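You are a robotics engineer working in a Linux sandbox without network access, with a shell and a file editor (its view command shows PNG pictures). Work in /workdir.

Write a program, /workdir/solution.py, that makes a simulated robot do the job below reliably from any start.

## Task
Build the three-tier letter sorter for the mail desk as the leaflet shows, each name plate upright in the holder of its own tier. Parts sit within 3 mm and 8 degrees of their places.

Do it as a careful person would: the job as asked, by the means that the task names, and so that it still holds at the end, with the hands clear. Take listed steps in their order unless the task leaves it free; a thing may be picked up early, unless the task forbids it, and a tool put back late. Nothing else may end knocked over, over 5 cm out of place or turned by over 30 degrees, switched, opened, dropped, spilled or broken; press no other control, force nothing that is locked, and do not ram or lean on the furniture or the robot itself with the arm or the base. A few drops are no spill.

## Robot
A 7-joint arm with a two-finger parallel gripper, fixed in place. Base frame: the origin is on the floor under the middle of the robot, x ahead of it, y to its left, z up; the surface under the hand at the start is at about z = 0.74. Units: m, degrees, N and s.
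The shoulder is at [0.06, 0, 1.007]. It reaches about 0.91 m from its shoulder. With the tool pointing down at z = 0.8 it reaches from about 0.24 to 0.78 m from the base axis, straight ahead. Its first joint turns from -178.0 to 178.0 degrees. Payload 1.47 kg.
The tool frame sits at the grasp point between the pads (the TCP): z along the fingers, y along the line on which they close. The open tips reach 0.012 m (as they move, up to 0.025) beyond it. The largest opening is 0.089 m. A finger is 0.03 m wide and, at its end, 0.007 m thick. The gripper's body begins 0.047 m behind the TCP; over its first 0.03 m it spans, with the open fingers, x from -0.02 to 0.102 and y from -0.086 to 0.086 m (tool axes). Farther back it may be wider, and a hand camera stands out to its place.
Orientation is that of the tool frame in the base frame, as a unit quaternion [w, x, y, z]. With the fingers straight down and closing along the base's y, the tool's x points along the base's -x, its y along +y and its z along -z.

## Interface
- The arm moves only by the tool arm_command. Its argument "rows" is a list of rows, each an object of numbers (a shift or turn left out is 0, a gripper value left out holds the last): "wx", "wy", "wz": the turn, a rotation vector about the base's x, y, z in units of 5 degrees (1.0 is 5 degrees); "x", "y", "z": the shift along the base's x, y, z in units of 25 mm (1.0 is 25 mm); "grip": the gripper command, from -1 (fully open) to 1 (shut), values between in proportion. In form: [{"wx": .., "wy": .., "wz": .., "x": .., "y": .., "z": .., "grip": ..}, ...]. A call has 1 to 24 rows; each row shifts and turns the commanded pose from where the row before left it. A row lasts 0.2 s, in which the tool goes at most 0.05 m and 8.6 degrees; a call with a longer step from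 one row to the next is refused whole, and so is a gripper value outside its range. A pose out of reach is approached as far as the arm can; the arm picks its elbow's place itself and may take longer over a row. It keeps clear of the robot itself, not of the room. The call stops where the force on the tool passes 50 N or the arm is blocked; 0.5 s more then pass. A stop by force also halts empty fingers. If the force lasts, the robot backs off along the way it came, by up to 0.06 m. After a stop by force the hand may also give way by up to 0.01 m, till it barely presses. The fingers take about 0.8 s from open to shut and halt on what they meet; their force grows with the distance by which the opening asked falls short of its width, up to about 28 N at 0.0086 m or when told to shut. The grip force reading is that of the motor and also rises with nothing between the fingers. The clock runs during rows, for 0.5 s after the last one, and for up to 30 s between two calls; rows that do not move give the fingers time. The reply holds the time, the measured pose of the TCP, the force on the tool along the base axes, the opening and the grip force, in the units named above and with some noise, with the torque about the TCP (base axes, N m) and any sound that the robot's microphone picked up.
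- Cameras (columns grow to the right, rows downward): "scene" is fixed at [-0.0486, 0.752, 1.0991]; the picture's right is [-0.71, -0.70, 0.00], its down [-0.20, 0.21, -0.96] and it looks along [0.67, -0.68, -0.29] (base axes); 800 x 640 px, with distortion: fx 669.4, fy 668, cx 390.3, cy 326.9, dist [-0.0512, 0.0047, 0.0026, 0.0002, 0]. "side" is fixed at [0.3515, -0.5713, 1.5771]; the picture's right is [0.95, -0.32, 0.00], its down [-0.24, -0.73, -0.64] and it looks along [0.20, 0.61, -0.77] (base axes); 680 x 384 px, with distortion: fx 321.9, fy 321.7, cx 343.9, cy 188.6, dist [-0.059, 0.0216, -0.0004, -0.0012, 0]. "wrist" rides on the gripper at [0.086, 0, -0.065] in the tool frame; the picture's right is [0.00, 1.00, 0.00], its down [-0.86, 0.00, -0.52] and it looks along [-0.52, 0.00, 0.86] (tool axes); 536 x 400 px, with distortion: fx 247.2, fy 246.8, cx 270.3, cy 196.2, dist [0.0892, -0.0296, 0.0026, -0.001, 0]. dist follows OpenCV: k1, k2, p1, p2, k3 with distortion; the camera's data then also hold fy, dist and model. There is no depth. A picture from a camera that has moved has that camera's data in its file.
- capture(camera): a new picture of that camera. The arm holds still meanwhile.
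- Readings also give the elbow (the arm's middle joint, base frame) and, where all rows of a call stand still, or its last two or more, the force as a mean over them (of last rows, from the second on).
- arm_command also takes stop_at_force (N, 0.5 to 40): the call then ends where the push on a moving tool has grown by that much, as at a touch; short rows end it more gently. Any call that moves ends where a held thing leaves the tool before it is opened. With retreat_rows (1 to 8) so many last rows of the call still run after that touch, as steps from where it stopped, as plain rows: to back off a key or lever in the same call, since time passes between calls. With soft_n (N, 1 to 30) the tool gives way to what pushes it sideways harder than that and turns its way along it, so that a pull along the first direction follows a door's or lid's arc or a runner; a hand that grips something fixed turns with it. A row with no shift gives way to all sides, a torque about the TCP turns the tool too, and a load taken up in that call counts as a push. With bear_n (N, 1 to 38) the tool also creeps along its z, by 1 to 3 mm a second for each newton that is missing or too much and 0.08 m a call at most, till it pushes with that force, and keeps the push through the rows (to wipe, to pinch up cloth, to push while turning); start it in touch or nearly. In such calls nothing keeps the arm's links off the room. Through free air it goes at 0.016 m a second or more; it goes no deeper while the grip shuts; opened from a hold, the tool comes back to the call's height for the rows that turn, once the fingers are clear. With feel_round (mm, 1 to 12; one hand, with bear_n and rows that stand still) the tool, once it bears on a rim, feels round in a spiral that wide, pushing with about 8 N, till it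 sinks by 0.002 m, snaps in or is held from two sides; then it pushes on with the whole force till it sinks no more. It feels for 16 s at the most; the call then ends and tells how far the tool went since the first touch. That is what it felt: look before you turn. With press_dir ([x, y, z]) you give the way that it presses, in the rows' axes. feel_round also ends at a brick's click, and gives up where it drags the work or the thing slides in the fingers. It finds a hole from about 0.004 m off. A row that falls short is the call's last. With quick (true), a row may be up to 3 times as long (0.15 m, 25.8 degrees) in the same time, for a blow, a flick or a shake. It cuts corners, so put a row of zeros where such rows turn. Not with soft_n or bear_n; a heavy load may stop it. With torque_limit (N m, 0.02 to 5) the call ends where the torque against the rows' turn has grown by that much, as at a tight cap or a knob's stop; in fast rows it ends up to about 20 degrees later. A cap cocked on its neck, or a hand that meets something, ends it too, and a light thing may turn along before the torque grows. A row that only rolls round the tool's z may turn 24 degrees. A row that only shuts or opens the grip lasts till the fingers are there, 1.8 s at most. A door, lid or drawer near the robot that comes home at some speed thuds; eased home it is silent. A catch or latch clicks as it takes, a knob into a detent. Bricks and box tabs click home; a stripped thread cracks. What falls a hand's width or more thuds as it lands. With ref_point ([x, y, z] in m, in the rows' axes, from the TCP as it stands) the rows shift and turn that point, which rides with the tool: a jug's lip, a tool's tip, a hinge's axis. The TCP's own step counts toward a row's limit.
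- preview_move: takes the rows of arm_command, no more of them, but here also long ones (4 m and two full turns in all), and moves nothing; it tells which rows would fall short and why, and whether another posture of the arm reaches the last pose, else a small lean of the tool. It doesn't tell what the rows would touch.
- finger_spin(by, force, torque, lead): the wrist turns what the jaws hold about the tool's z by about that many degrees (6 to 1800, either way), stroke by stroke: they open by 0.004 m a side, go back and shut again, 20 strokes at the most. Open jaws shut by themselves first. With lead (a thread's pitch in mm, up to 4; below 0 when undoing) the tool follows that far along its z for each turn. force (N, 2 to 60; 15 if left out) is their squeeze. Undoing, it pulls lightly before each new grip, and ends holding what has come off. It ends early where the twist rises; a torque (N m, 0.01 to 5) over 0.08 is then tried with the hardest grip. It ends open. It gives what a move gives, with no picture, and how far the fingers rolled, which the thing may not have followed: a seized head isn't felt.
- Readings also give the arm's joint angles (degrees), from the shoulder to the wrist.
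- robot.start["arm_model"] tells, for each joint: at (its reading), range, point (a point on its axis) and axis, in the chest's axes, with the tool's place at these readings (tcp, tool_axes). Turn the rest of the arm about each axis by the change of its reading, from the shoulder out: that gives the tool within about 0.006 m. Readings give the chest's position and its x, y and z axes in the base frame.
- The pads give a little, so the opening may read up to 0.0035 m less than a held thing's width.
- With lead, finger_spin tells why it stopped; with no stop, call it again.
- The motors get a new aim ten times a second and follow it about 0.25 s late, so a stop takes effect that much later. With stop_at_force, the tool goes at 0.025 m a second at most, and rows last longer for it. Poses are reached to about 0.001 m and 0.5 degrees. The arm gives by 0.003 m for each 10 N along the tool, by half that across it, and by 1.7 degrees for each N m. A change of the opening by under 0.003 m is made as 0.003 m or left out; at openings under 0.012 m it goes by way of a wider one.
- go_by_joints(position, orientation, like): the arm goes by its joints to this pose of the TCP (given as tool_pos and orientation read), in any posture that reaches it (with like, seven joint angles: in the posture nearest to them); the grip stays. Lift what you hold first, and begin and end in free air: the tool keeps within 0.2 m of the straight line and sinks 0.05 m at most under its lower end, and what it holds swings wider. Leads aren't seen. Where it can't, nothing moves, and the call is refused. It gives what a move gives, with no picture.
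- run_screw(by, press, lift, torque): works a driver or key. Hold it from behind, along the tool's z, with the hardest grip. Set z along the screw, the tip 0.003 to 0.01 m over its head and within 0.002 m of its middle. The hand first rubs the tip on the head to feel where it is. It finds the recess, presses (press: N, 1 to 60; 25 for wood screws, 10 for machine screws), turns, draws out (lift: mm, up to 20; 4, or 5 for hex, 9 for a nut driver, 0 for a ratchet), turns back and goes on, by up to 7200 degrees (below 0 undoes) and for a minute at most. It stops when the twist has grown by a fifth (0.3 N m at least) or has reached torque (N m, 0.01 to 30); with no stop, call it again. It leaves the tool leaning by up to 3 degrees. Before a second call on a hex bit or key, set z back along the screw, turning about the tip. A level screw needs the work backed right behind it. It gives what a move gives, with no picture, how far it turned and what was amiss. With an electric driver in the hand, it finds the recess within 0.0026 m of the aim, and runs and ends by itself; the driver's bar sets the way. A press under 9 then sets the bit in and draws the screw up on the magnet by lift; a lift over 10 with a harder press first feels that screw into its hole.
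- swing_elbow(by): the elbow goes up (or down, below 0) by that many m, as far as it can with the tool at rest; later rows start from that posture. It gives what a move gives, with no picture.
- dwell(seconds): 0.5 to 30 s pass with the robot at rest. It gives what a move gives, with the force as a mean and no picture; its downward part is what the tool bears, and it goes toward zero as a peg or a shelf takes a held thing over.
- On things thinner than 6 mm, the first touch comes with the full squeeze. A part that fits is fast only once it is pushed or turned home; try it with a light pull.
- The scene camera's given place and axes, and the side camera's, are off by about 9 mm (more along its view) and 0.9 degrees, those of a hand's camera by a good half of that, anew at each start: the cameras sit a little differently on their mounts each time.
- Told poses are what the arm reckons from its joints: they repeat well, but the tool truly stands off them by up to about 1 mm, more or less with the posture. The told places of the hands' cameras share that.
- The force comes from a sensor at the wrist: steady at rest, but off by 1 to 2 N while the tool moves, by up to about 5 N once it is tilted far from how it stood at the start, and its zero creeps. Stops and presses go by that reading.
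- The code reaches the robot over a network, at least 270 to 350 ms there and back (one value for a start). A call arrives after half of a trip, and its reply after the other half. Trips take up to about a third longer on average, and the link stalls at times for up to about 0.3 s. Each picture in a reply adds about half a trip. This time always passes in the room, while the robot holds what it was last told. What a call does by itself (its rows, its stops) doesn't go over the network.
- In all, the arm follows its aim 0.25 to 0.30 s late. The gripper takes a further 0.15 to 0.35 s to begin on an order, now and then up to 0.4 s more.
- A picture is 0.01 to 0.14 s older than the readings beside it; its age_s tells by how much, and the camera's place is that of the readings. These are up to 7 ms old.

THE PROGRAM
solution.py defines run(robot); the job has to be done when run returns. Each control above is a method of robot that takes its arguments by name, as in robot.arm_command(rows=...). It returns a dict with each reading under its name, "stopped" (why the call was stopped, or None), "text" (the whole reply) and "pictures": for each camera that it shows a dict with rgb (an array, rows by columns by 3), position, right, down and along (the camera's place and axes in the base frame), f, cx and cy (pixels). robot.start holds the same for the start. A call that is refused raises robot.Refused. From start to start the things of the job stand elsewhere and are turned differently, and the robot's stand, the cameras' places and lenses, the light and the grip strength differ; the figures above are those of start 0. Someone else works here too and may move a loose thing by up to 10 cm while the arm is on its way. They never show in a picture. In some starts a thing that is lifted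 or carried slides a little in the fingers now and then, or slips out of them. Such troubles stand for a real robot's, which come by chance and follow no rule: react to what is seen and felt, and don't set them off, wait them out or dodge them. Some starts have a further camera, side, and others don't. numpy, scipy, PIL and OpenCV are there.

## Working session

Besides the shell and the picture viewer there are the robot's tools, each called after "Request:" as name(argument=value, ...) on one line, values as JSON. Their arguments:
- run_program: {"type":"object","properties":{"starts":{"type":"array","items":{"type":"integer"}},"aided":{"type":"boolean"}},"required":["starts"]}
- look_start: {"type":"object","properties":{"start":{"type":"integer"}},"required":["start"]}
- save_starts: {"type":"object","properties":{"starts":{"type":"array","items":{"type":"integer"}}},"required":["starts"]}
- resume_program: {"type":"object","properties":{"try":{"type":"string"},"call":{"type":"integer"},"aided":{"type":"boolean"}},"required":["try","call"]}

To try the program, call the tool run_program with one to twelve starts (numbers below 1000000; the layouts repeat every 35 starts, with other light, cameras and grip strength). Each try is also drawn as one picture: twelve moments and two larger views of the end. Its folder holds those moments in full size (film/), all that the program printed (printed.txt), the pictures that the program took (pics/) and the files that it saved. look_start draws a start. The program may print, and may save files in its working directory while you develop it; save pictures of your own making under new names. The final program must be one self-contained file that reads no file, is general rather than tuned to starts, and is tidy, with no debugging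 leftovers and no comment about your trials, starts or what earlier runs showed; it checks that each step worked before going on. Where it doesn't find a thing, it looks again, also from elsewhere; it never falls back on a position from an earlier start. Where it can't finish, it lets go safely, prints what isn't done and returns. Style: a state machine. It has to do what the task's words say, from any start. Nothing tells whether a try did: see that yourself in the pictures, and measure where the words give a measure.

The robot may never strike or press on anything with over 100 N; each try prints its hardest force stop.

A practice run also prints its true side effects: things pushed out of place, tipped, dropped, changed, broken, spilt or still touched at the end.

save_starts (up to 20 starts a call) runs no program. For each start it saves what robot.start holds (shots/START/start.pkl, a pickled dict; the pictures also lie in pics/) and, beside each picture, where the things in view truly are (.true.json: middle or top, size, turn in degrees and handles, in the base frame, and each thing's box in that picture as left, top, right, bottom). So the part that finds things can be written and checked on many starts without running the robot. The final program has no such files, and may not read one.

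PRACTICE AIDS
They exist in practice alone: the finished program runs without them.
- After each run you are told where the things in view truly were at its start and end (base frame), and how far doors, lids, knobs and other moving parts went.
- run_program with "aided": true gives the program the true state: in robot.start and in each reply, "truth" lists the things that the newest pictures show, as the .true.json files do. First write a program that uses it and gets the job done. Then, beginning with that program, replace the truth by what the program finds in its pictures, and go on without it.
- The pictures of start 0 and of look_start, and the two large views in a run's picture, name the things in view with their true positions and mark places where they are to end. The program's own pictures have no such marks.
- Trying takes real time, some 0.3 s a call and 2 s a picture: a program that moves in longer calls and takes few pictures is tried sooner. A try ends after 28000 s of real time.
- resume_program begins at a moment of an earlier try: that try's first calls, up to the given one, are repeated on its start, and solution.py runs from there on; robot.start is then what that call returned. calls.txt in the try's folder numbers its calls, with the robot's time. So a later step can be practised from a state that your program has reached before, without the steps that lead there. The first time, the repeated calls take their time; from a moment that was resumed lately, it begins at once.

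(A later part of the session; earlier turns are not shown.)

```bash
cd /workdir; ls; ls src runs; wc -l src/*; cat src/a_head.py src/b_shapes.py
```

```text
dev.py
devlog.py
dims.pkl
fitdims.py
geo.py
lib0.py
mont.py
pics
runs
shots
solution.py
src
start0
summ.py
t1.py
t2.py
t3.py
truth.py
v
runs:
002_start1
004_start14
005_start3
006_start3
007_start0
007_start11
007_start13
007_start19
007_start28
007_start4

src:
a_head.py
b_shapes.py
c_vision.py
d_find.py
e_arm.py
   95 src/a_head.py
  203 src/b_shapes.py
  227 src/c_vision.py
  132 src/d_find.py
   86 src/e_arm.py
  743 total
"""Builds the three-tier letter sorter in the leaflet's order.

Every part is found by matching its edge model to pictures of the wrist camera.  A state
machine takes the parts one by one: look, grasp, carry, aim, insert, verify.
Lengths are in metres, angles in degrees and poses are 4x4 matrices in the base frame.
"""
import itertools
from dataclasses import dataclass
from enum import Enum, auto

import cv2
import numpy as np
from scipy.spatial.transform import Rotation

MM = 0.001
TABLE_Z = 0.74
BOARD_Z = TABLE_Z + 8 * MM


# ---------------------------------------------------------------- poses

def twist(vector):
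    """Pose(s) from a shift and a rotation vector in radians."""
    vector = np.asarray(vector, float)
    result = np.zeros(vector.shape[:-1] + (4, 4))
    result[..., :3, :3] = Rotation.from_rotvec(vector[..., 3:]).as_matrix()
    result[..., :3, 3] = vector[..., :3]
    result[..., 3, 3] = 1
    return result


def untwist(pose):
    return np.r_[pose[:3, 3], Rotation.from_matrix(pose[:3, :3]).as_rotvec()]


def shift(x=0.0, y=0.0, z=0.0):
    return twist([x, y, z, 0, 0, 0])


def turn(x=0.0, y=0.0, z=0.0):
    return twist(np.r_[0, 0, 0, np.radians([x, y, z])])


def inv(pose):
    return np.linalg.inv(pose)


def apply(pose, points):
    return np.asarray(points) @ pose[:3, :3].T + pose[:3, 3]


def unit(vectors):
    return vectors / np.maximum(np.linalg.norm(vectors, axis=-1, keepdims=True), 1e-12)


def wrap(angle):
    return (angle + 180) % 360 - 180


def yaw_of(pose):
    """Heading of a pose's x axis, read from its y axis so that a pitch does not matter."""
    heading = np.degrees(np.arctan2(pose[1, 1], pose[0, 1]))
    return wrap(heading - 90 if pose[2, 2] > 0 else heading + 90)


def lean_of(pose):
    """Angle between a pose's z axis and the vertical."""
    return np.degrees(np.arccos(min(1.0, abs(pose[2, 2]))))


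def level(pose):
    return shift(*pose[:3, 3]) @ turn(z=yaw_of(pose))


def hand_pose(position, yaw, pitch=0.0):
    """Fingers down, the camera toward `yaw`, the tips swung that way by `pitch`."""
    return shift(*position) @ turn(z=yaw) @ turn(x=180) @ turn(y=pitch)


def span(reach, step):
    count = int(round(reach / step))
    return np.arange(-count, count + 1) * step


def grid(x=(0,), y=(0,), z=(0,), rx=(0,), ry=(0,), rz=(0,)):
    """All combinations of the given shifts and turns, as twist vectors."""
    axes = [x, y, z, np.radians(rx), np.radians(ry), np.radians(rz)]
    return np.stack(np.meshgrid(*axes, indexing="ij"), -1).reshape(-1, 6).astype(float)


def spread(x, y, z, rx, ry, rz):
    """Expected errors of a pose, given in millimetres and degrees."""
    return np.r_[np.array([x, y, z]) * MM, np.radians([rx, ry, rz])]


# ---------------------------------------------------------------- shapes

class Shape:
    """Sharp edges, round rods and convex solids of a thing.  It is built in millimetres."""
    FACES = 14

    def __init__(self, step):
        self.step = step
        self.points, self.tangents = np.zeros((0, 3)), np.zeros((0, 3))
        self.rod_points, self.rod_tangents = np.zeros((0, 3)), np.zeros((0, 3))
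        self.rod_radii = np.zeros(0)
        self.solids = np.zeros((0, self.FACES, 4))
        self.hull = np.zeros((0, 3))

    def _along(self, start, end, step):
        start, end = np.array(start, float), np.array(end, float)
        count = max(1, int(round(np.linalg.norm(end - start) / (step or self.step))))
        share = (np.arange(count)[:, None] + 0.5) / count
        return (start + share * (end - start)) * MM, np.tile(unit(end - start), (count, 1))

    def _edge(self, points, tangents):
        self.points = np.vstack([self.points, points])
        self.tangents = np.vstack([self.tangents, tangents])

    def line(self, start, end, step=None):
        self._edge(*self._along(start, end, step))

    def ring(self, centre, radius, count):
        angle = (np.arange(count) + 0.5) * 2 * np.pi / count
        outward = np.c_[np.cos(angle), np.sin(angle), np.zeros(count)]
        self._edge((centre + radius * outward) * MM, np.cross([0, 0, 1], outward))

    def _solid(self, normals, offsets):
        planes = np.c_[normals, np.asarray(offsets) * MM]
        planes = planes[np.minimum(np.arange(self.FACES), len(planes) - 1)]
        self.solids = np.concatenate([self.solids, planes[None]])

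    def block(self, corner, opposite, cut=None):
        """A box, optionally cut by a plane given as (outward normal, point)."""
        low, high = np.minimum(corner, opposite), np.maximum(corner, opposite)
        normals, offsets = np.vstack([np.eye(3), -np.eye(3)]), np.r_[high, -low]
        sides = [np.linspace(a, b, int((b - a) // 12) + 2) for a, b in zip(low, high)]
        points = np.array(list(itertools.product(*sides)))
        if cut:
            normal = unit(np.array(cut[0], float))
            normals, offsets = np.vstack([normals, normal]), np.r_[offsets, normal @ cut[1]]
            points = points[points @ normal <= offsets[-1] + 1e-6]
        self._solid(normals, offsets)
        self.hull = np.vstack([self.hull, points * MM])

    def rod(self, start, end, radius, step=None):
        points, tangents = self._along(start, end, step)
        self.rod_points = np.vstack([self.rod_points, points])
        self.rod_tangents = np.vstack([self.rod_tangents, tangents])
        self.rod_radii = np.r_[self.rod_radii, np.full(len(points), radius * MM)]
        axis = tangents[0]
        across = unit(np.cross(axis, np.eye(3)[np.argmin(abs(axis))]))
        angle = np.arange(12)[:, None] * np.pi / 6
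        sides = np.cos(angle) * across + np.sin(angle) * np.cross(axis, across)
        self._solid(np.vstack([sides, axis, -axis]),
                    np.r_[sides @ start + 0.96 * radius, axis @ end, -axis @ start])
        stations = np.linspace(start, end, int(np.linalg.norm(np.subtract(end, start)) // 12) + 2)
        self.hull = np.vstack([self.hull, (stations[:, None] + radius * sides[::3]).reshape(-1, 3) * MM])

    def outline(self, eye):
        """Points and directions of all edges and rod contours, as seen from `eye`."""
        sight = eye - self.rod_points
        sight -= (sight * self.rod_tangents).sum(1, keepdims=True) * self.rod_tangents
        sine = np.minimum(self.rod_radii / np.maximum(np.linalg.norm(sight, axis=1), 1e-9), 1)[:, None]
        centre = self.rod_points + unit(sight) * sine * self.rod_radii[:, None]
        aside = unit(np.cross(sight, self.rod_tangents)) * np.sqrt(1 - sine ** 2) * self.rod_radii[:, None]
        return (np.vstack([self.points, centre + aside, centre - aside]),
                np.vstack([self.tangents, self.rod_tangents, self.rod_tangents]))

    def hides(self, eye, points):
        """Which of the points lie behind or within this shape."""
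        room = self.solids[..., 3] - 0.2 * MM - self.solids[..., :3] @ eye
        rate = ((points - eye) @ self.solids[..., :3].reshape(-1, 3).T).reshape(len(points), *room.shape)
        crossing = room / np.where(rate == 0, 1e-12, rate)
        enter = np.where(rate < 0, crossing, 0).max(2, initial=0)
        leave = np.where(rate >= 0, crossing, 1).min(2, initial=1)
        return (enter < leave).any(1)


BOSSES = [(x, y) for x in (85, -85) for y in (94, -94)]


def tray_shape():
    """Origin under the middle of the floor; the name plate's holder lies toward -x."""
    shape = Shape(step=8)
    for side in (1, -1):
        for y in (86 * side, 83 * side):
            shape.line((-100, y, 40), (120, y, 40))
            shape.line((-120, y, 14), (-100, y, 40))
        shape.line((-120, 86 * side, 0), (120, 86 * side, 0), 16)
        shape.line((-117, 83 * side, 4.3), (117, 83 * side, 4.3), 16)
        shape.line((120, 86 * side, 0), (120, 86 * side, 40))
        shape.line((-120, 86 * side, 0), (-120, 86 * side, 14))
        shape.line((-130.4, 34 * side, 13), (-120, 34 * side, 13), 4)
        shape.line((-130.4, 34 * side, 0), (-130.4, 34 * side, 13), 4)
        shape.line((-127, 30.6 * side, 12.6), (-123.4, 30.6 * side, 12.6), 2)
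        shape.block((-120, 83 * side, 0), (120, 86 * side, 40), cut=((-26, 0, 20), (-100, 0, 40)))
    for x, z, step in ((120, 40, 8), (117, 40, 8), (120, 0, 16), (117, 4.3, 16),
                       (-120, 14, 8), (-117, 14, 8), (-120, 0, 8), (-117, 4.3, 16)):
        shape.line((x, -85, z), (x, 85, z), step)
    for x, z in ((-130.4, 0), (-130.4, 13), (-127.1, 12.6), (-123.3, 12.6)):
        shape.line((x, -31, z), (x, 31, z), 5)
    for x, y in BOSSES:
        shape.ring((x, y, 39.8), 9.5, 16)
        shape.ring((x, y, 39.2), 4.0, 12)
        shape.rod((x, y, 0), (x, y, 39), 9.5)
    shape.block((-120, -86, 0), (120, 86, 4))
    shape.block((117, -86, 0), (120, 86, 40))
    shape.block((-120, -86, 0), (-117, 86, 14))
    shape.block((-130.4, -34, 0), (-120, 34, 12.6))
    return shape


def add_sleeve(shape, x, top):
    """The wooden sleeve in which a pin stands on the kit's board."""
    shape.rod((x, 0, top - 18), (x, 0, top), 9.5)
    shape.ring((x, 0, top - 18), 9.5, 16)
    shape.ring((x, 0, top), 9.5, 16)


def riser_shape(sleeved=False):
    """Origin in the middle, z along the pins."""
    shape = Shape(step=4)
    shape.rod((0, 0, -20), (0, 0, 20), 7.5)
    for end in (1, -1):
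        shape.rod((0, 0, 20 * end), (0, 0, 34 * end), 4)
        shape.ring((0, 0, 20 * end), 7.5, 20)
        shape.ring((0, 0, 20 * end), 4, 10)
        shape.ring((0, 0, 34 * end), 4, 12)
        shape.ring((0, 0, 36 * end), 2.5, 8)
    if sleeved:
        add_sleeve(shape, 0, -20)
    return shape


def add_leg(shape, x, sleeved):
    shape.rod((x, 0, 20), (x, 0, 39), 4)
    shape.rod((x, 0, 16), (x, 0, 20), 7.5)
    shape.rod((x, 0, 0), (x, 0, 16), 4)
    shape.ring((x, 0, 20), 7.5, 20)
    shape.ring((x, 0, 16), 7.5, 12)
    if sleeved:
        add_sleeve(shape, x, 16)
    return shape


def hoop_shape(sleeved=False):
    """Origin midway between the tips of the legs, x along the bar."""
    shape = Shape(step=5)
    shape.rod((-65, 0, 59), (65, 0, 59), 4, 8)
    for side in (1, -1):
        bend = [(side * (65 + 20 * np.sin(a)), 0, 39 + 20 * np.cos(a)) for a in np.linspace(0, np.pi / 2, 7)]
        for start, end in zip(bend, bend[1:]):
            shape.rod(start, end, 4)
        add_leg(shape, 85 * side, sleeved)
    return shape


def plate_shape(exposed_from=-15):
    """Origin in the middle, x along the lettering and z up it."""
    shape = Shape(step=4)
    for a in (1, -1):
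        for z in (15, -15) if exposed_from == -15 else (15,):
            shape.line((-30, 1.5 * a, z), (30, 1.5 * a, z))
            shape.line((30 * a, -0.9, z), (30 * a, 0.9, z), 0.45)
        for b in (1, -1):
            shape.line((30 * a, 1.5 * b, exposed_from), (30 * a, 1.5 * b, 15), 3)
    shape.block((-30, -1.5, -15), (30, 1.5, 15))
    return shape


def tip_reach(opening):
    """How far the fingertips stand out beyond the TCP; the fingers swing on 55 mm links."""
    return np.sqrt((55 * MM) ** 2 - (opening / 2 - 9 * MM) ** 2) - 30 * MM


def hand_shape(opening, with_body=True):
    """The gripper in the tool frame."""
    shape = Shape(step=8)
    tip, gap = tip_reach(opening) / MM, opening / 2 / MM
    for side in (1, -1):
        shape.block((-16, side * (gap - 0.5), tip + 0.8), (16, side * (gap + 8), tip - 22))
        shape.block((-16, side * (gap - 0.5), tip - 18), (16, side * (gap + 15), tip - 42))
        shape.block((-19, side * (gap + 3), tip - 38), (19, side * (gap + 27), tip - 55))
        shape.block((-19, side * (gap + 3), tip - 50), (19, side * (gap + 42), tip - 75))
    if with_body:
        shape.block((-24, -55, -47), (24, 55, -110))
        shape.block((-45, -45, -110), (45, 45, -200))
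        shape.block((24, -25, -47), (102, 25, -90))
    return shape


TRAY, RISER, HOOP, PLATE = tray_shape(), riser_shape(), hoop_shape(), plate_shape()
STORED_RISER, STORED_HOOP = riser_shape(sleeved=True), hoop_shape(sleeved=True)
STORED_LEG = add_leg(Shape(step=5), 0, sleeved=True)
STANDING_PLATE = plate_shape(exposed_from=-4)
```

```bash
cd /workdir; cat src/c_vision.py
```

```text
# ---------------------------------------------------------------- pictures

def told_pose(picture):
    left, _, right = np.linalg.svd(np.array([picture["right"], picture["down"], picture["along"]], float).T)
    pose = shift(*picture["position"])
    pose[:3, :3] = left @ right
    return pose


def tool_pose(reply):
    w, x, y, z = reply["orientation"]
    return twist(np.r_[reply["tool_pos"], Rotation.from_quat([x, y, z, w]).as_rotvec()])


def sample(image, pixels, method=cv2.INTER_LINEAR):
    """Values of an image at a two-dimensional array of pixel positions."""
    return cv2.remap(image, pixels.astype(np.float32), None, method, borderMode=cv2.BORDER_CONSTANT)


def thin_edges(image, valid):
    """Edges one pixel wide; the two channels hold strength times the doubled direction."""
    gx, gy = (cv2.Sobel(image, cv2.CV_32F, *order, scale=1 / 8) for order in ((1, 0), (0, 1)))
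    cos2, sin2 = (gx * gx - gy * gy).sum(2), (2 * gx * gy).sum(2)
    power = np.hypot(cos2, sin2) + 1e-6
    angle = 0.5 * np.arctan2(sin2, cos2)
    here = np.dstack(np.meshgrid(np.arange(image.shape[1]), np.arange(image.shape[0])))
    across = np.dstack([np.cos(angle), np.sin(angle)])
    crest = (power >= sample(power, here + across)) & (power >= sample(power, here - across))
    return (np.dstack([cos2, sin2]) * (crest * valid / (power + 25))[..., None]).astype(np.float32)


def widen(edges, blur):
    return cv2.GaussianBlur(edges, (0, 0), blur) * np.float32(blur * np.sqrt(2 * np.pi))


def doubled(directions):
    x, y = directions[..., 0], directions[..., 1]
    return np.stack([x * x - y * y, 2 * x * y], -1)


class HandCamera:
    """The wrist camera's lens, its told mount on the tool and the measured error of that."""

    def __init__(self, start):
        picture = start["pictures"]["wrist"]
        self.mount = inv(tool_pose(start)) @ told_pose(picture)
        self.error = np.eye(4)
        self.focal = float(picture["f"])
        self.centre = np.array([picture["cx"], picture["cy"]], float)
        height, width = picture["rgb"].shape[:2]
        lens = np.array([[self.focal, 0, self.centre[0]],
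                         [0, picture.get("fy", self.focal), self.centre[1]], [0, 0, 1]])
        self.pinhole = lens.copy()
        self.pinhole[1, 1] = self.focal
        self.lookup, _ = cv2.initUndistortRectifyMap(
            lens, np.array(picture.get("dist", np.zeros(5)), float), None, self.pinhole, (width, height), cv2.CV_32FC2)
        self.valid = ((self.lookup > 3) & (self.lookup < (width - 4, height - 4))).all(2).astype(np.float32)


class View:
    """One picture of the wrist camera, freed of distortion."""

    def __init__(self, camera, picture, opening):
        self.camera = camera
        self.told = told_pose(picture)
        self.tool = self.told @ inv(camera.mount)
        self.fingers = hand_shape(opening, with_body=False)
        smooth = cv2.GaussianBlur(np.asarray(picture["rgb"], np.float32), (0, 0), 0.55)
        self.image = cv2.remap(smooth, camera.lookup, None, cv2.INTER_CUBIC, borderMode=cv2.BORDER_REPLICATE)
        self._edges = {}

    @property
    def pose(self):
        return self.told @ self.camera.error

    def edges(self, blur):
        if blur not in self._edges:
            self._edges[blur] = (widen(self.edges(0), blur) if blur
                                 else thin_edges(cv2.GaussianBlur(self.image, (0, 0), 0.5), self.camera.valid))
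        return self._edges[blur]

    def pixels(self, local):
        """Where points given in the camera's frame appear."""
        return local[..., :2] / np.maximum(local[..., 2:], 0.01) * self.camera.focal + self.camera.centre

    def shows(self, points, screens=()):
        """Which points are in the picture and hidden by neither the fingers nor the (shape, pose) screens."""
        local = apply(inv(self.pose), points)
        shown = local[:, 2] > 0.02
        if shown.any():
            shown &= sample(self.camera.valid, self.pixels(local)[None])[0] > 0.99
        for shape, pose in [(self.fingers, self.tool), *screens]:
            back = inv(pose)
            shown[shown] = ~shape.hides(apply(back, self.pose[:3, 3]), apply(back, points[shown]))
        return shown

    def colours(self, points):
        return sample(self.image, self.pixels(apply(inv(self.pose), points))[None])[0]

    def outline(self, shape, pose, screens=()):
        """The visible edge points of a shape (in its own frame) and their normals in the picture."""
        points, tangents = shape.outline(apply(inv(pose), self.pose[:3, 3]))
        shown = self.shows(apply(pose, points), [(shape, pose), *screens])
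        points, tangents, to_camera = points[shown], tangents[shown], inv(self.pose) @ pose
        along = unit(self.pixels(apply(to_camera, points + 1e-4 * tangents)) - self.pixels(apply(to_camera, points)))
        return points, along[:, ::-1] * (-1, 1)

    def nearest_edges(self, pixels, normals, reach):
        """Offset along each normal to the likeliest edge, and a weight from 0 to 1 for it."""
        steps = span(2 * reach + 1.5, 0.5)
        rays = pixels[:, None] + steps[:, None] * normals[:, None]
        sideways = normals[:, None, ::-1] * (-1.2, 1.2)
        profile = sum(sample(self.image, rays + k * sideways, cv2.INTER_CUBIC) for k in (-1, 0, 1)) / 3
        slope, steps = np.linalg.norm(profile[:, 2:] - profile[:, :-2], axis=2), steps[2:-2]
        before, middle, after = slope[:, :-2], slope[:, 1:-1], slope[:, 2:]
        strength = np.where((middle > before) & (middle >= after), middle ** 2 / (middle ** 2 + 36), 0)
        best = np.arange(len(pixels)), (strength * np.exp(-0.5 * (steps / reach) ** 2)).argmax(1)
        bend = np.minimum(before[best] - 2 * middle[best] + after[best], -1e-6)
        return steps[best[1]] + np.clip(0.25 * (before[best] - after[best]) / bend, -0.5, 0.5), strength[best]

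    def from_above(self, height, corner, size, cell):
        """The picture laid onto a level plane, and where that is covered."""
        plane = np.array([[cell, 0, corner[0]], [0, cell, corner[1]], [0, 0, height], [0, 0, 1]])
        warp = self.camera.pinhole @ inv(self.pose)[:3] @ plane
        flags = cv2.INTER_LINEAR | cv2.WARP_INVERSE_MAP
        image, valid = (cv2.warpPerspective(layer, warp, size, flags=flags)
                        for layer in (self.image, self.camera.valid))
        depth = warp[2, 0] * np.arange(size[0]) + warp[2, 1] * np.arange(size[1])[:, None] + warp[2, 2]
        return image, cv2.erode(valid * (depth > 0), np.ones((3, 3)))


# ---------------------------------------------------------------- fitting shapes to pictures

class Match:
    """A shape's visible edge points in one view, each paired with an edge of the picture."""

    def __init__(self, view, shape, pose, screens, reach):
        self.view = view
        self.points, self.normals = view.outline(shape, pose, screens)
        self.targets, self.weights = np.zeros((0, 2)), np.zeros(0)
        if len(self.points):
            pixels = view.pixels(apply(inv(view.pose) @ pose, self.points))
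            offsets, self.weights = view.nearest_edges(pixels, self.normals, reach)
            self.targets = pixels + offsets[:, None] * self.normals

    def equations(self, pose, frame, tolerance):
        """Misses in pixels, their robust weights, and their slopes against twists of `frame` and the camera."""
        to_camera = inv(self.view.pose) @ pose
        local = apply(to_camera, self.points)
        misses = ((self.view.pixels(local) - self.targets) * self.normals).sum(1)
        pull = np.c_[self.normals, -(self.normals * local[:, :2]).sum(1) / local[:, 2]]
        pull *= self.view.camera.focal / local[:, 2:]
        inner = pull @ (to_camera @ frame)[:3, :3]
        return (misses, self.weights / (1 + (misses / tolerance) ** 2),
                np.c_[inner, np.cross(apply(inv(frame), self.points), inner)], -np.c_[pull, np.cross(local, pull)])


@dataclass
class Fit:
    pose: np.ndarray
    support: float
    count: int


def scan(views, shape, pose, twists, screens=(), blur=1.2, frame=np.eye(4)):
    """How well the pictures' edges agree with the shape after each twist of `frame` (0 to 1)."""
    moves = frame @ twist(twists) @ inv(frame)
    total, count = np.zeros(len(twists)), 0
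    for view in views:
        points, normals = view.outline(shape, pose, screens)
        if len(points):
            poses = (inv(view.pose) @ pose @ moves).astype(np.float32)
            local = points.astype(np.float32) @ poses[:, :3, :3].transpose(0, 2, 1) + poses[:, None, :3, 3]
            total += np.clip((sample(view.edges(blur), view.pixels(local)) * doubled(normals)).sum(2), -0.2, 1).sum(1)
            count += len(points)
    return total / max(count, 1)


def fit(views, shape, expected, errors, screens=(), start=None, frame=np.eye(4), reaches=(2.5, 1.6, 1.1)):
    """Refines a pose by its edges.  `errors` tells how far it may stray from `expected`, in `frame`."""
    pose = expected if start is None else start
    for reach in reaches:
        matches = [Match(view, shape, pose, screens, reach) for view in views]
        for _ in range(4):
            normal = np.diag(errors ** -2.0)
            right = normal @ untwist(inv(expected @ frame) @ pose @ frame)
            for match in matches:
                misses, weights, slopes, _ = match.equations(pose, frame, 0.45 * reach)
                normal = normal + 2 * (slopes.T * weights) @ slopes
                right = right + 2 * (slopes.T * weights) @ misses
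            pose = pose @ frame @ twist(-np.linalg.solve(normal, right)) @ inv(frame)
    weights = np.concatenate([match.equations(pose, frame, 1.0)[1] for match in matches])
    return Fit(pose, weights.sum() / max(len(weights), 1), len(weights))


def locate(views, shape, guess, errors, twists, screens=(), blur=1.2, frame=np.eye(4)):
    """Scans round a guess, then refines the best place."""
    best = twists[scan(views, shape, guess, twists, screens, blur, frame).argmax()]
    start = guess @ frame @ twist(best) @ inv(frame)
    return fit(views, shape, start, errors, screens, frame=frame)


def calibrate(camera, sightings, poses):
    """Solves for the camera's mounting error and returns the trays' poses.

    `sightings` holds (tray's colour, view, tray's pose in the camera's frame); `poses` the rough poses.
    """
    names = list(poses)
    errors = np.concatenate([spread(5, 5, 5, 1, 1, 1)] + [spread(50, 50, 1, 0.02, 0.02, 20)] * len(names))
    expected, poses = dict(poses), dict(poses)
    matches = [(name, Match(view, TRAY, view.pose @ seen, (), 1.1)) for name, view, seen in sightings]
    for tolerance in (20, 10, 5, 3, 2, 1.5, 1, 1):
        normal = np.diag(errors ** -2.0)
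        right = normal @ np.concatenate([untwist(camera.error)]
                                        + [untwist(inv(expected[name]) @ poses[name]) for name in names])
        for name, match in matches:
            misses, weights, of_tray, of_camera = match.equations(poses[name], np.eye(4), tolerance)
            slopes = np.c_[of_camera, of_tray]
            at = np.r_[0:6, np.arange(6) + 6 * (1 + names.index(name))]
            normal[np.ix_(at, at)] += 0.2 * (slopes.T * weights) @ slopes
            right[at] += 0.2 * (slopes.T * weights) @ misses
        steps = twist(-np.linalg.solve(normal, right).reshape(-1, 6))
        camera.error = camera.error @ steps[0]
        poses = {name: poses[name] @ step for name, step in zip(names, steps[1:])}
    return poses
```

```bash
cd /workdir; cat src/d_find.py src/e_arm.py; cat dev.py devlog.py truth.py t2.py
```

```text
# ---------------------------------------------------------------- finding things

FLAT = spread(6, 6, 6, 0.7, 0.7, 4)
UPRIGHT = spread(3, 3, 0.5, 0.2, 0.2, 0.01)
FLOOR_POINTS = grid(x=span(0.09, 0.015), y=span(0.06, 0.015), z=(4 * MM,))[:, :3]
WALL_POINTS = np.vstack([grid(x=span(0.09, 0.01), y=(-0.0828, 0.0828), z=(0.022,)),
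                         grid(x=(0.1168,), y=span(0.07, 0.01), z=(0.022,))])[:, :3]
PLATE_FACE = grid(x=span(0.026, 0.0065), z=(0.001, 0.007, 0.013))[:, :3]


def peaks(scores, radius, count):
    """Indices of the highest local maxima of a two-dimensional array."""
    tops = np.argwhere((scores == cv2.dilate(scores, np.ones((2 * radius + 1,) * 2))) & (scores > 0))
    return tops[np.argsort(-scores[tuple(tops.T)])[:count]]


def match_from_above(view, points, tangents, height, centre, reach, cell, yaws, count):
    """Level poses at which an outline in the plane `height` agrees best with the picture."""
    half = int(np.linalg.norm(points[:, :2], axis=1).max() / cell) + 2
    size = 2 * (int(reach / cell) + half) + 1
    corner = np.asarray(centre[:2]) - cell * (size // 2)
    edges = widen(thin_edges(*view.from_above(height, corner, (size, size), cell)), 1.2)
    scores = []
    for yaw in yaws:
        template = np.zeros((2 * half + 1, 2 * half + 1, 2), np.float32)
        columns, rows = np.round(apply(turn(z=yaw), points)[:, :2] / cell).astype(int).T + half
        np.add.at(template, (rows, columns), -doubled(apply(turn(z=yaw), tangents)))
        scores.append(cv2.matchTemplate(edges, template, cv2.TM_CCORR))
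    scores = np.array(scores)
    return [shift(*(corner + cell * (np.array([column, row]) + half)), height)
            @ turn(z=yaws[scores[:, row, column].argmax()]) for row, column in peaks(scores.max(0), 3, count)]


def median_colour(view, shape, pose, points):
    points = apply(pose, points)
    points = points[view.shows(points, [(shape, pose)])]
    return np.median(view.colours(points), axis=0) + 1 if len(points) >= 8 else None


def tray_colour(view, pose):
    """Judged by the walls, which unlike the floor catch no glare."""
    floor, walls = (median_colour(view, TRAY, pose, points) for points in (FLOOR_POINTS, WALL_POINTS))
    if floor is None or walls is None or floor[1] > 1.12 * floor[::2].mean() or floor[0] > 1.45 * floor[2]:
        return None
    if walls[2] > 1.5 * walls[0] and floor[2] > 1.15 * floor[0] and walls[2] > 1.2 * walls[1] + 3:
        return "blue"
    return "white" if walls.mean() > 0.4 * np.percentile(view.image[::4, ::4].mean(2), 97) else "black"


def find_trays(view, centre, reach, floor=BOARD_Z):
    """The best fit for each colour of tray whose middle lies within `reach` of `centre`."""
    rim = TRAY.points[:, 2] > 38 * MM
    guesses = [guess @ shift(z=-0.04) for guess in match_from_above(
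        view, TRAY.points[rim], TRAY.tangents[rim], floor + 38 * MM, centre, reach, 2.5 * MM, np.arange(0, 360, 3.0), 24)]
    found = {}
    for guess in [guess for guess in guesses if tray_colour(view, guess)][:10]:
        for flip in (0, 180):
            result = locate([view], TRAY, guess @ turn(z=flip), FLAT,
                            grid(span(0.006, 0.002), span(0.006, 0.002), span(0.012, 0.004), rz=span(2, 2)))
            colour = tray_colour(view, result.pose)
            if colour and result.count > 200 and result.support > (found[colour].support if colour in found else 0.58):
                found[colour] = result
    return found


def find_posts(views, shape, height, centre, reach, screens, count):
    """Places of an upright, round shape, as (score, pose), the best first."""
    tile, cell = 21, 2.5 * MM
    middles = span(reach, tile * cell)
    offsets = (np.arange(tile) - tile // 2) * cell
    scores = np.block([[scan(views, shape, shift(centre[0] + x, centre[1] + y, height), grid(offsets, offsets),
                             screens).reshape(tile, tile) for y in middles] for x in middles])
    origin = np.asarray(centre[:2]) + middles[0] + offsets[0]
    return [(scores[i, j], shift(*(origin + cell * np.array([i, j])), height))
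            for i, j in peaks(scores.astype(np.float32), 6, count)]


def tint(colours, name):
    """How clearly (0 to 1) colours are those of the red, yellow or green plate."""
    red, green, blue = np.moveaxis(np.log(np.maximum(colours, 0) + 12), -1, 0)
    margins = {"red": (red - green - 0.4, 0.45 - abs(green - blue)),
               "yellow": (green - blue - 0.55, 0.45 - abs(red - green - 0.25)),
               "green": (green - red - 0.08, green - blue - 0.35)}[name]
    return np.clip(np.minimum(*margins) / 0.15, 0, 1)


def tint_at(views, name, points):
    """Mean tint over the views at an array of points."""
    return np.mean([tint(sample(view.image, view.pixels(apply(inv(view.pose), points))), name) for view in views], 0)


def find_risers(views, centre, reach, screens):
    """Fits of the risers that stand in sleeves."""
    results = [fit(views, STORED_RISER, pose, UPRIGHT, screens)
               for _, pose in find_posts(views, STORED_RISER, BOARD_Z + 38 * MM, centre, reach, screens, 10)]
    return results


def find_hoops(views, centre, reach, screens):
    """Fits of the hoops that stand in sleeves."""
    legs = [pose[:3, 3] for _, pose in find_posts(views, STORED_LEG, BOARD_Z + 2 * MM, centre, reach, screens, 30)]
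    results = []
    for one, other in itertools.combinations(legs, 2):
        if abs(np.linalg.norm(one - other) - 170 * MM) < 6 * MM:
            guess = shift(*(one + other) / 2) @ turn(z=np.degrees(np.arctan2(*(one - other)[1::-1])))
            results.append(fit(views, STORED_HOOP, guess, spread(3, 3, 0.5, 0.5, 0.1, 2), screens))
    return results


def find_plate(views, name, centre, reach, screens):
    """Fits of a plate of that colour standing upright on the board."""
    cell, height = 3 * MM, BOARD_Z + 15 * MM
    steps = span(reach, cell)
    places = grid(centre[0] + steps, centre[1] + steps, (height + 8 * MM,))[:, :3].reshape(len(steps), -1, 3)
    votes = cv2.GaussianBlur(tint_at(views, name, places).astype(np.float32) ** 2, (0, 0), 2.5)
    offsets = grid(span(0.021, 0.0015), span(0.009, 0.0015), rz=(-3, 0, 3))
    results = []
    for i, j in peaks(votes, 8, 4):
        options = []
        for yaw in range(0, 180, 9):
            guess = shift(*places[i, j, :2], height) @ turn(z=yaw)
            poses = guess @ twist(offsets)
            faces = PLATE_FACE @ poses[:, :3, :3].transpose(0, 2, 1) + poses[:, None, :3, 3]
            scores = tint_at(views, name, faces).mean(1) * scan(views, STANDING_PLATE, guess, offsets, screens)
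            options.append((scores.max(), poses[scores.argmax()]))
        result = fit(views, STANDING_PLATE, max(options, key=lambda option: option[0])[1],
                     spread(2, 2, 0.5, 1, 0.2, 3), screens)
        result.tint = tint_at(views, name, apply(result.pose, PLATE_FACE)[None]).mean()
        results.append(result)
    return results


# ---------------------------------------------------------------- the arm

SHOULDER = np.array([0.06, 0.0, 1.007])
FULL_OPENING = 0.0888


def bearing(position):
    return np.degrees(np.arctan2(position[1] - SHOULDER[1], position[0] - SHOULDER[0]))


def wrist_turn(pose):
    """Turn of the hand from the middle of the last joint's range."""
    return wrap(yaw_of(pose) - bearing(pose[:3, 3]))


def reach_margin(pose):
    """How much farther the wrist could go out or in; below zero the pose is out of reach."""
    axis = pose[:3, 2]
    flange = pose[:3, 3] - 0.247 * axis - SHOULDER
    outward = flange - (0, 0, 0.15)
    distance = np.linalg.norm(flange - 0.076 * unit(outward - (outward @ axis) * axis))
    return min(0.64 - distance, distance - 0.13)


class Arm:
    """Moves the tool through poses and keeps track of what it was last told."""

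    def __init__(self, robot):
        self.robot = robot
        self.reply = robot.start
        self.aim = self.pose
        self.camera = HandCamera(robot.start)

    @property
    def pose(self):
        return tool_pose(self.reply)

    @property
    def opening(self):
        return self.reply["grip_width"]

    @property
    def force(self):
        return np.array(self.reply["ft_force"])

    def look(self):
        return View(self.camera, self.robot.capture(camera="wrist")["pictures"]["wrist"], self.opening)

    def move(self, *legs, opening=None, touch=None):
        """Runs (pose, metres a row) legs in straight lines.  True unless something stopped the tool."""
        rows, aims = [], [self.aim]
        for goal, pace in legs:
            way = np.r_[goal[:3, 3] - aims[-1][:3, 3], untwist(goal @ inv(aims[-1]))[3:]]
            count = max(1, int(np.ceil(max(np.linalg.norm(way[:3]) / pace,
                                           np.degrees(np.linalg.norm(way[3:])) / min(8.4, 300 * pace)) - 1e-6)))
            values = np.r_[way[:3] / 0.025, np.degrees(way[3:]) / 5] / count
            for _ in range(count):
                rows.append(dict(zip(("x", "y", "z", "wx", "wy", "wz"), values.tolist())))
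                position = aims[-1][:3, 3] + way[:3] / count
                aims.append(twist(np.r_[0, 0, 0, way[3:] / count]) @ aims[-1])
                aims[-1][:3, 3] = position
        if opening is not None:
            rows[0]["grip"] = self._grip_value(opening)
        options = {"stop_at_force": touch} if touch else {}
        for first in range(0, len(rows), 24):
            self.reply = self.robot.arm_command(rows=rows[first:first + 24], **options)
            self.aim = aims[min(first + 24, len(rows))]
            if self.reply["stopped"] or np.linalg.norm(self.aim[:3, 3] - self.pose[:3, 3]) > 6 * MM:
                self.aim = self.pose
                return False
        return True

    def grip(self, opening):
        self.reply = self.robot.arm_command(rows=[{"grip": self._grip_value(opening)}])

    @staticmethod
    def _grip_value(opening):
        return float(np.clip(1 - 2 * opening / FULL_OPENING, -1, 1))

    def raise_elbow(self):
        """Brings a drifted elbow back over the arm, where reach and wrist range are largest."""
        if abs(self.reply["joint angles"][2]) > 25:
            self.reply = self.robot.swing_elbow(by=0.2)
            self.aim = self.pose


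import pickle,glob,sys,time,numpy as np,cv2
exec(''.join(open(f).read() for f in sorted(glob.glob('/workdir/src/*.py'))))
from mont import mont
from truth import truth
np.set_printoptions(precision=2,suppress=True,linewidth=170)
def load(d):
    L=pickle.load(open(d+'/log.pkl','rb'));cam=HandCamera(L[0][2]);V=[];w=L[0][2]['grip_width']
    for i,(n,k,r,t) in enumerate(L):
        w=r.get('grip_width',w)
        if n=='capture' and 'wrist' in r['pictures']: v=View(cam,r['pictures']['wrist'],w);v.call=i;V.append(v)
    return L,cam,V
def draw(v,items,s=2,crop=None):
    im=cv2.resize(np.clip(v.image[...,::-1],0,255).astype(np.uint8),None,fx=s,fy=s,interpolation=cv2.INTER_CUBIC)
    for it in items:
        P,_=v.outline(it[0],it[1],it[2] if len(it)>2 else ())
        for p in v.pixels(apply(inv(v.pose)@it[1],P)): cv2.circle(im,tuple(np.int32((p*s+(s-1)/2)*16)),8+3*s,(0,0,255),-1,cv2.LINE_AA,4)
    return im if crop is None else im[crop[1]*s:crop[3]*s,crop[0]*s:crop[2]*s]
def pp(T): return f"{T[:3,3]*1e3} yaw {yaw_of(T):.2f} lean {lean_of(T):.2f}"
def true_tray(t): return shift(*t['centre'][:2],t['foot_top_z'][0])@turn(z=t['yaw']+90)@shift(x=0.0052)


import pickle as _pk, time as _tm
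class _Logged:
    def __init__(s, robot):
        s._r = robot; s.start = robot.start; s.Refused = robot.Refused; s.log = [('start', {}, robot.start, 0)]; s.t0=_tm.time()
    def __getattr__(s, name):
        def call(**k):
            r = getattr(s._r, name)(**k); s.log.append((name, k, r, _tm.time()-s.t0)); return r
        return call
_run = run
def run(robot):
    r = _Logged(robot)
    try:
        _run(r)
    finally:
        _pk.dump(r.log, open('log.pkl', 'wb'))
import json,glob
def truth(s):
    T={}
    for f in glob.glob(f'/workdir/shots/{s%35}/pics/*.true.json'):
        for t in json.load(open(f))['things']: T[(t['name'],tuple(t['centre']))]=t
    return list(T.values())
from dev import *
for s in map(int,sys.argv[1:]):
    L,cam,V=load(f'runs/007_start{s}');TT=truth(s);T={t['name'].split()[0]:true_tray(t) for t in TT if 'letter' in t['name']}
    sight=[];poses={};t0=time.time()
    for v in V[:2]:
        for c,f in find_trays(v,(0.5,v.pose[1,3]),0.3).items():
            sight.append((c,v,inv(v.pose)@f.pose));poses[c]=level(f.pose);poses[c][2,3]=TABLE_Z if c=='black' else BOARD_Z
    for i,v in enumerate(V[2:]):
        poses=calibrate(cam,sight,poses)
        c='white' if i<2 else 'blue'
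        f=locate([v],TRAY,poses[c],FLAT,grid(span(.006,.002),span(.006,.002),span(.006,.003)));sight.append((c,v,inv(v.pose)@f.pose))
        if i in(1,3,5):print('   he',untwist(cam.error)*[1e3,1e3,1e3,57.3,57.3,57.3],round(f.support,2),end='')
    poses=calibrate(cam,sight,poses);print(s,'he',untwist(cam.error)*[1e3,1e3,1e3,57.3,57.3,57.3],time.time()-t0)
    print('  ',{c:(poses[c]-T[c])[:3,3]*1e3 for c in poses})
    scr=[(TRAY,p) for p in poses.values()]
    def err(f,n): return min((np.linalg.norm(f.pose[:2,3]-t['centre'][:2])*1e3 for t in TT if n in t['name']))
    def show(n,R): print('  ',n,round(time.time()-t0,1),' '.join(f"{f.support:.2f}/{f.count}/{err(f,n):.1f}"+(f"/t{f.tint:.2f}" if hasattr(f,'tint') else '') for f in sorted([r for r in R if r.count>60],key=lambda f:-f.support)[:5]))
    for c,vs in(('white',V[2:4]),('blue',V[4:6])):
        t0=time.time();C=poses[c][:3,3];scr=[(TRAY,poses[c])]
        show('riser',find_risers(vs,C,0.24,scr));show('hoop',find_hoops(vs,C,0.24,scr))
        for n in(('green',) if c=='white' else ('red','yellow')): show(n,find_plate(vs,n,C,0.26,scr))
```

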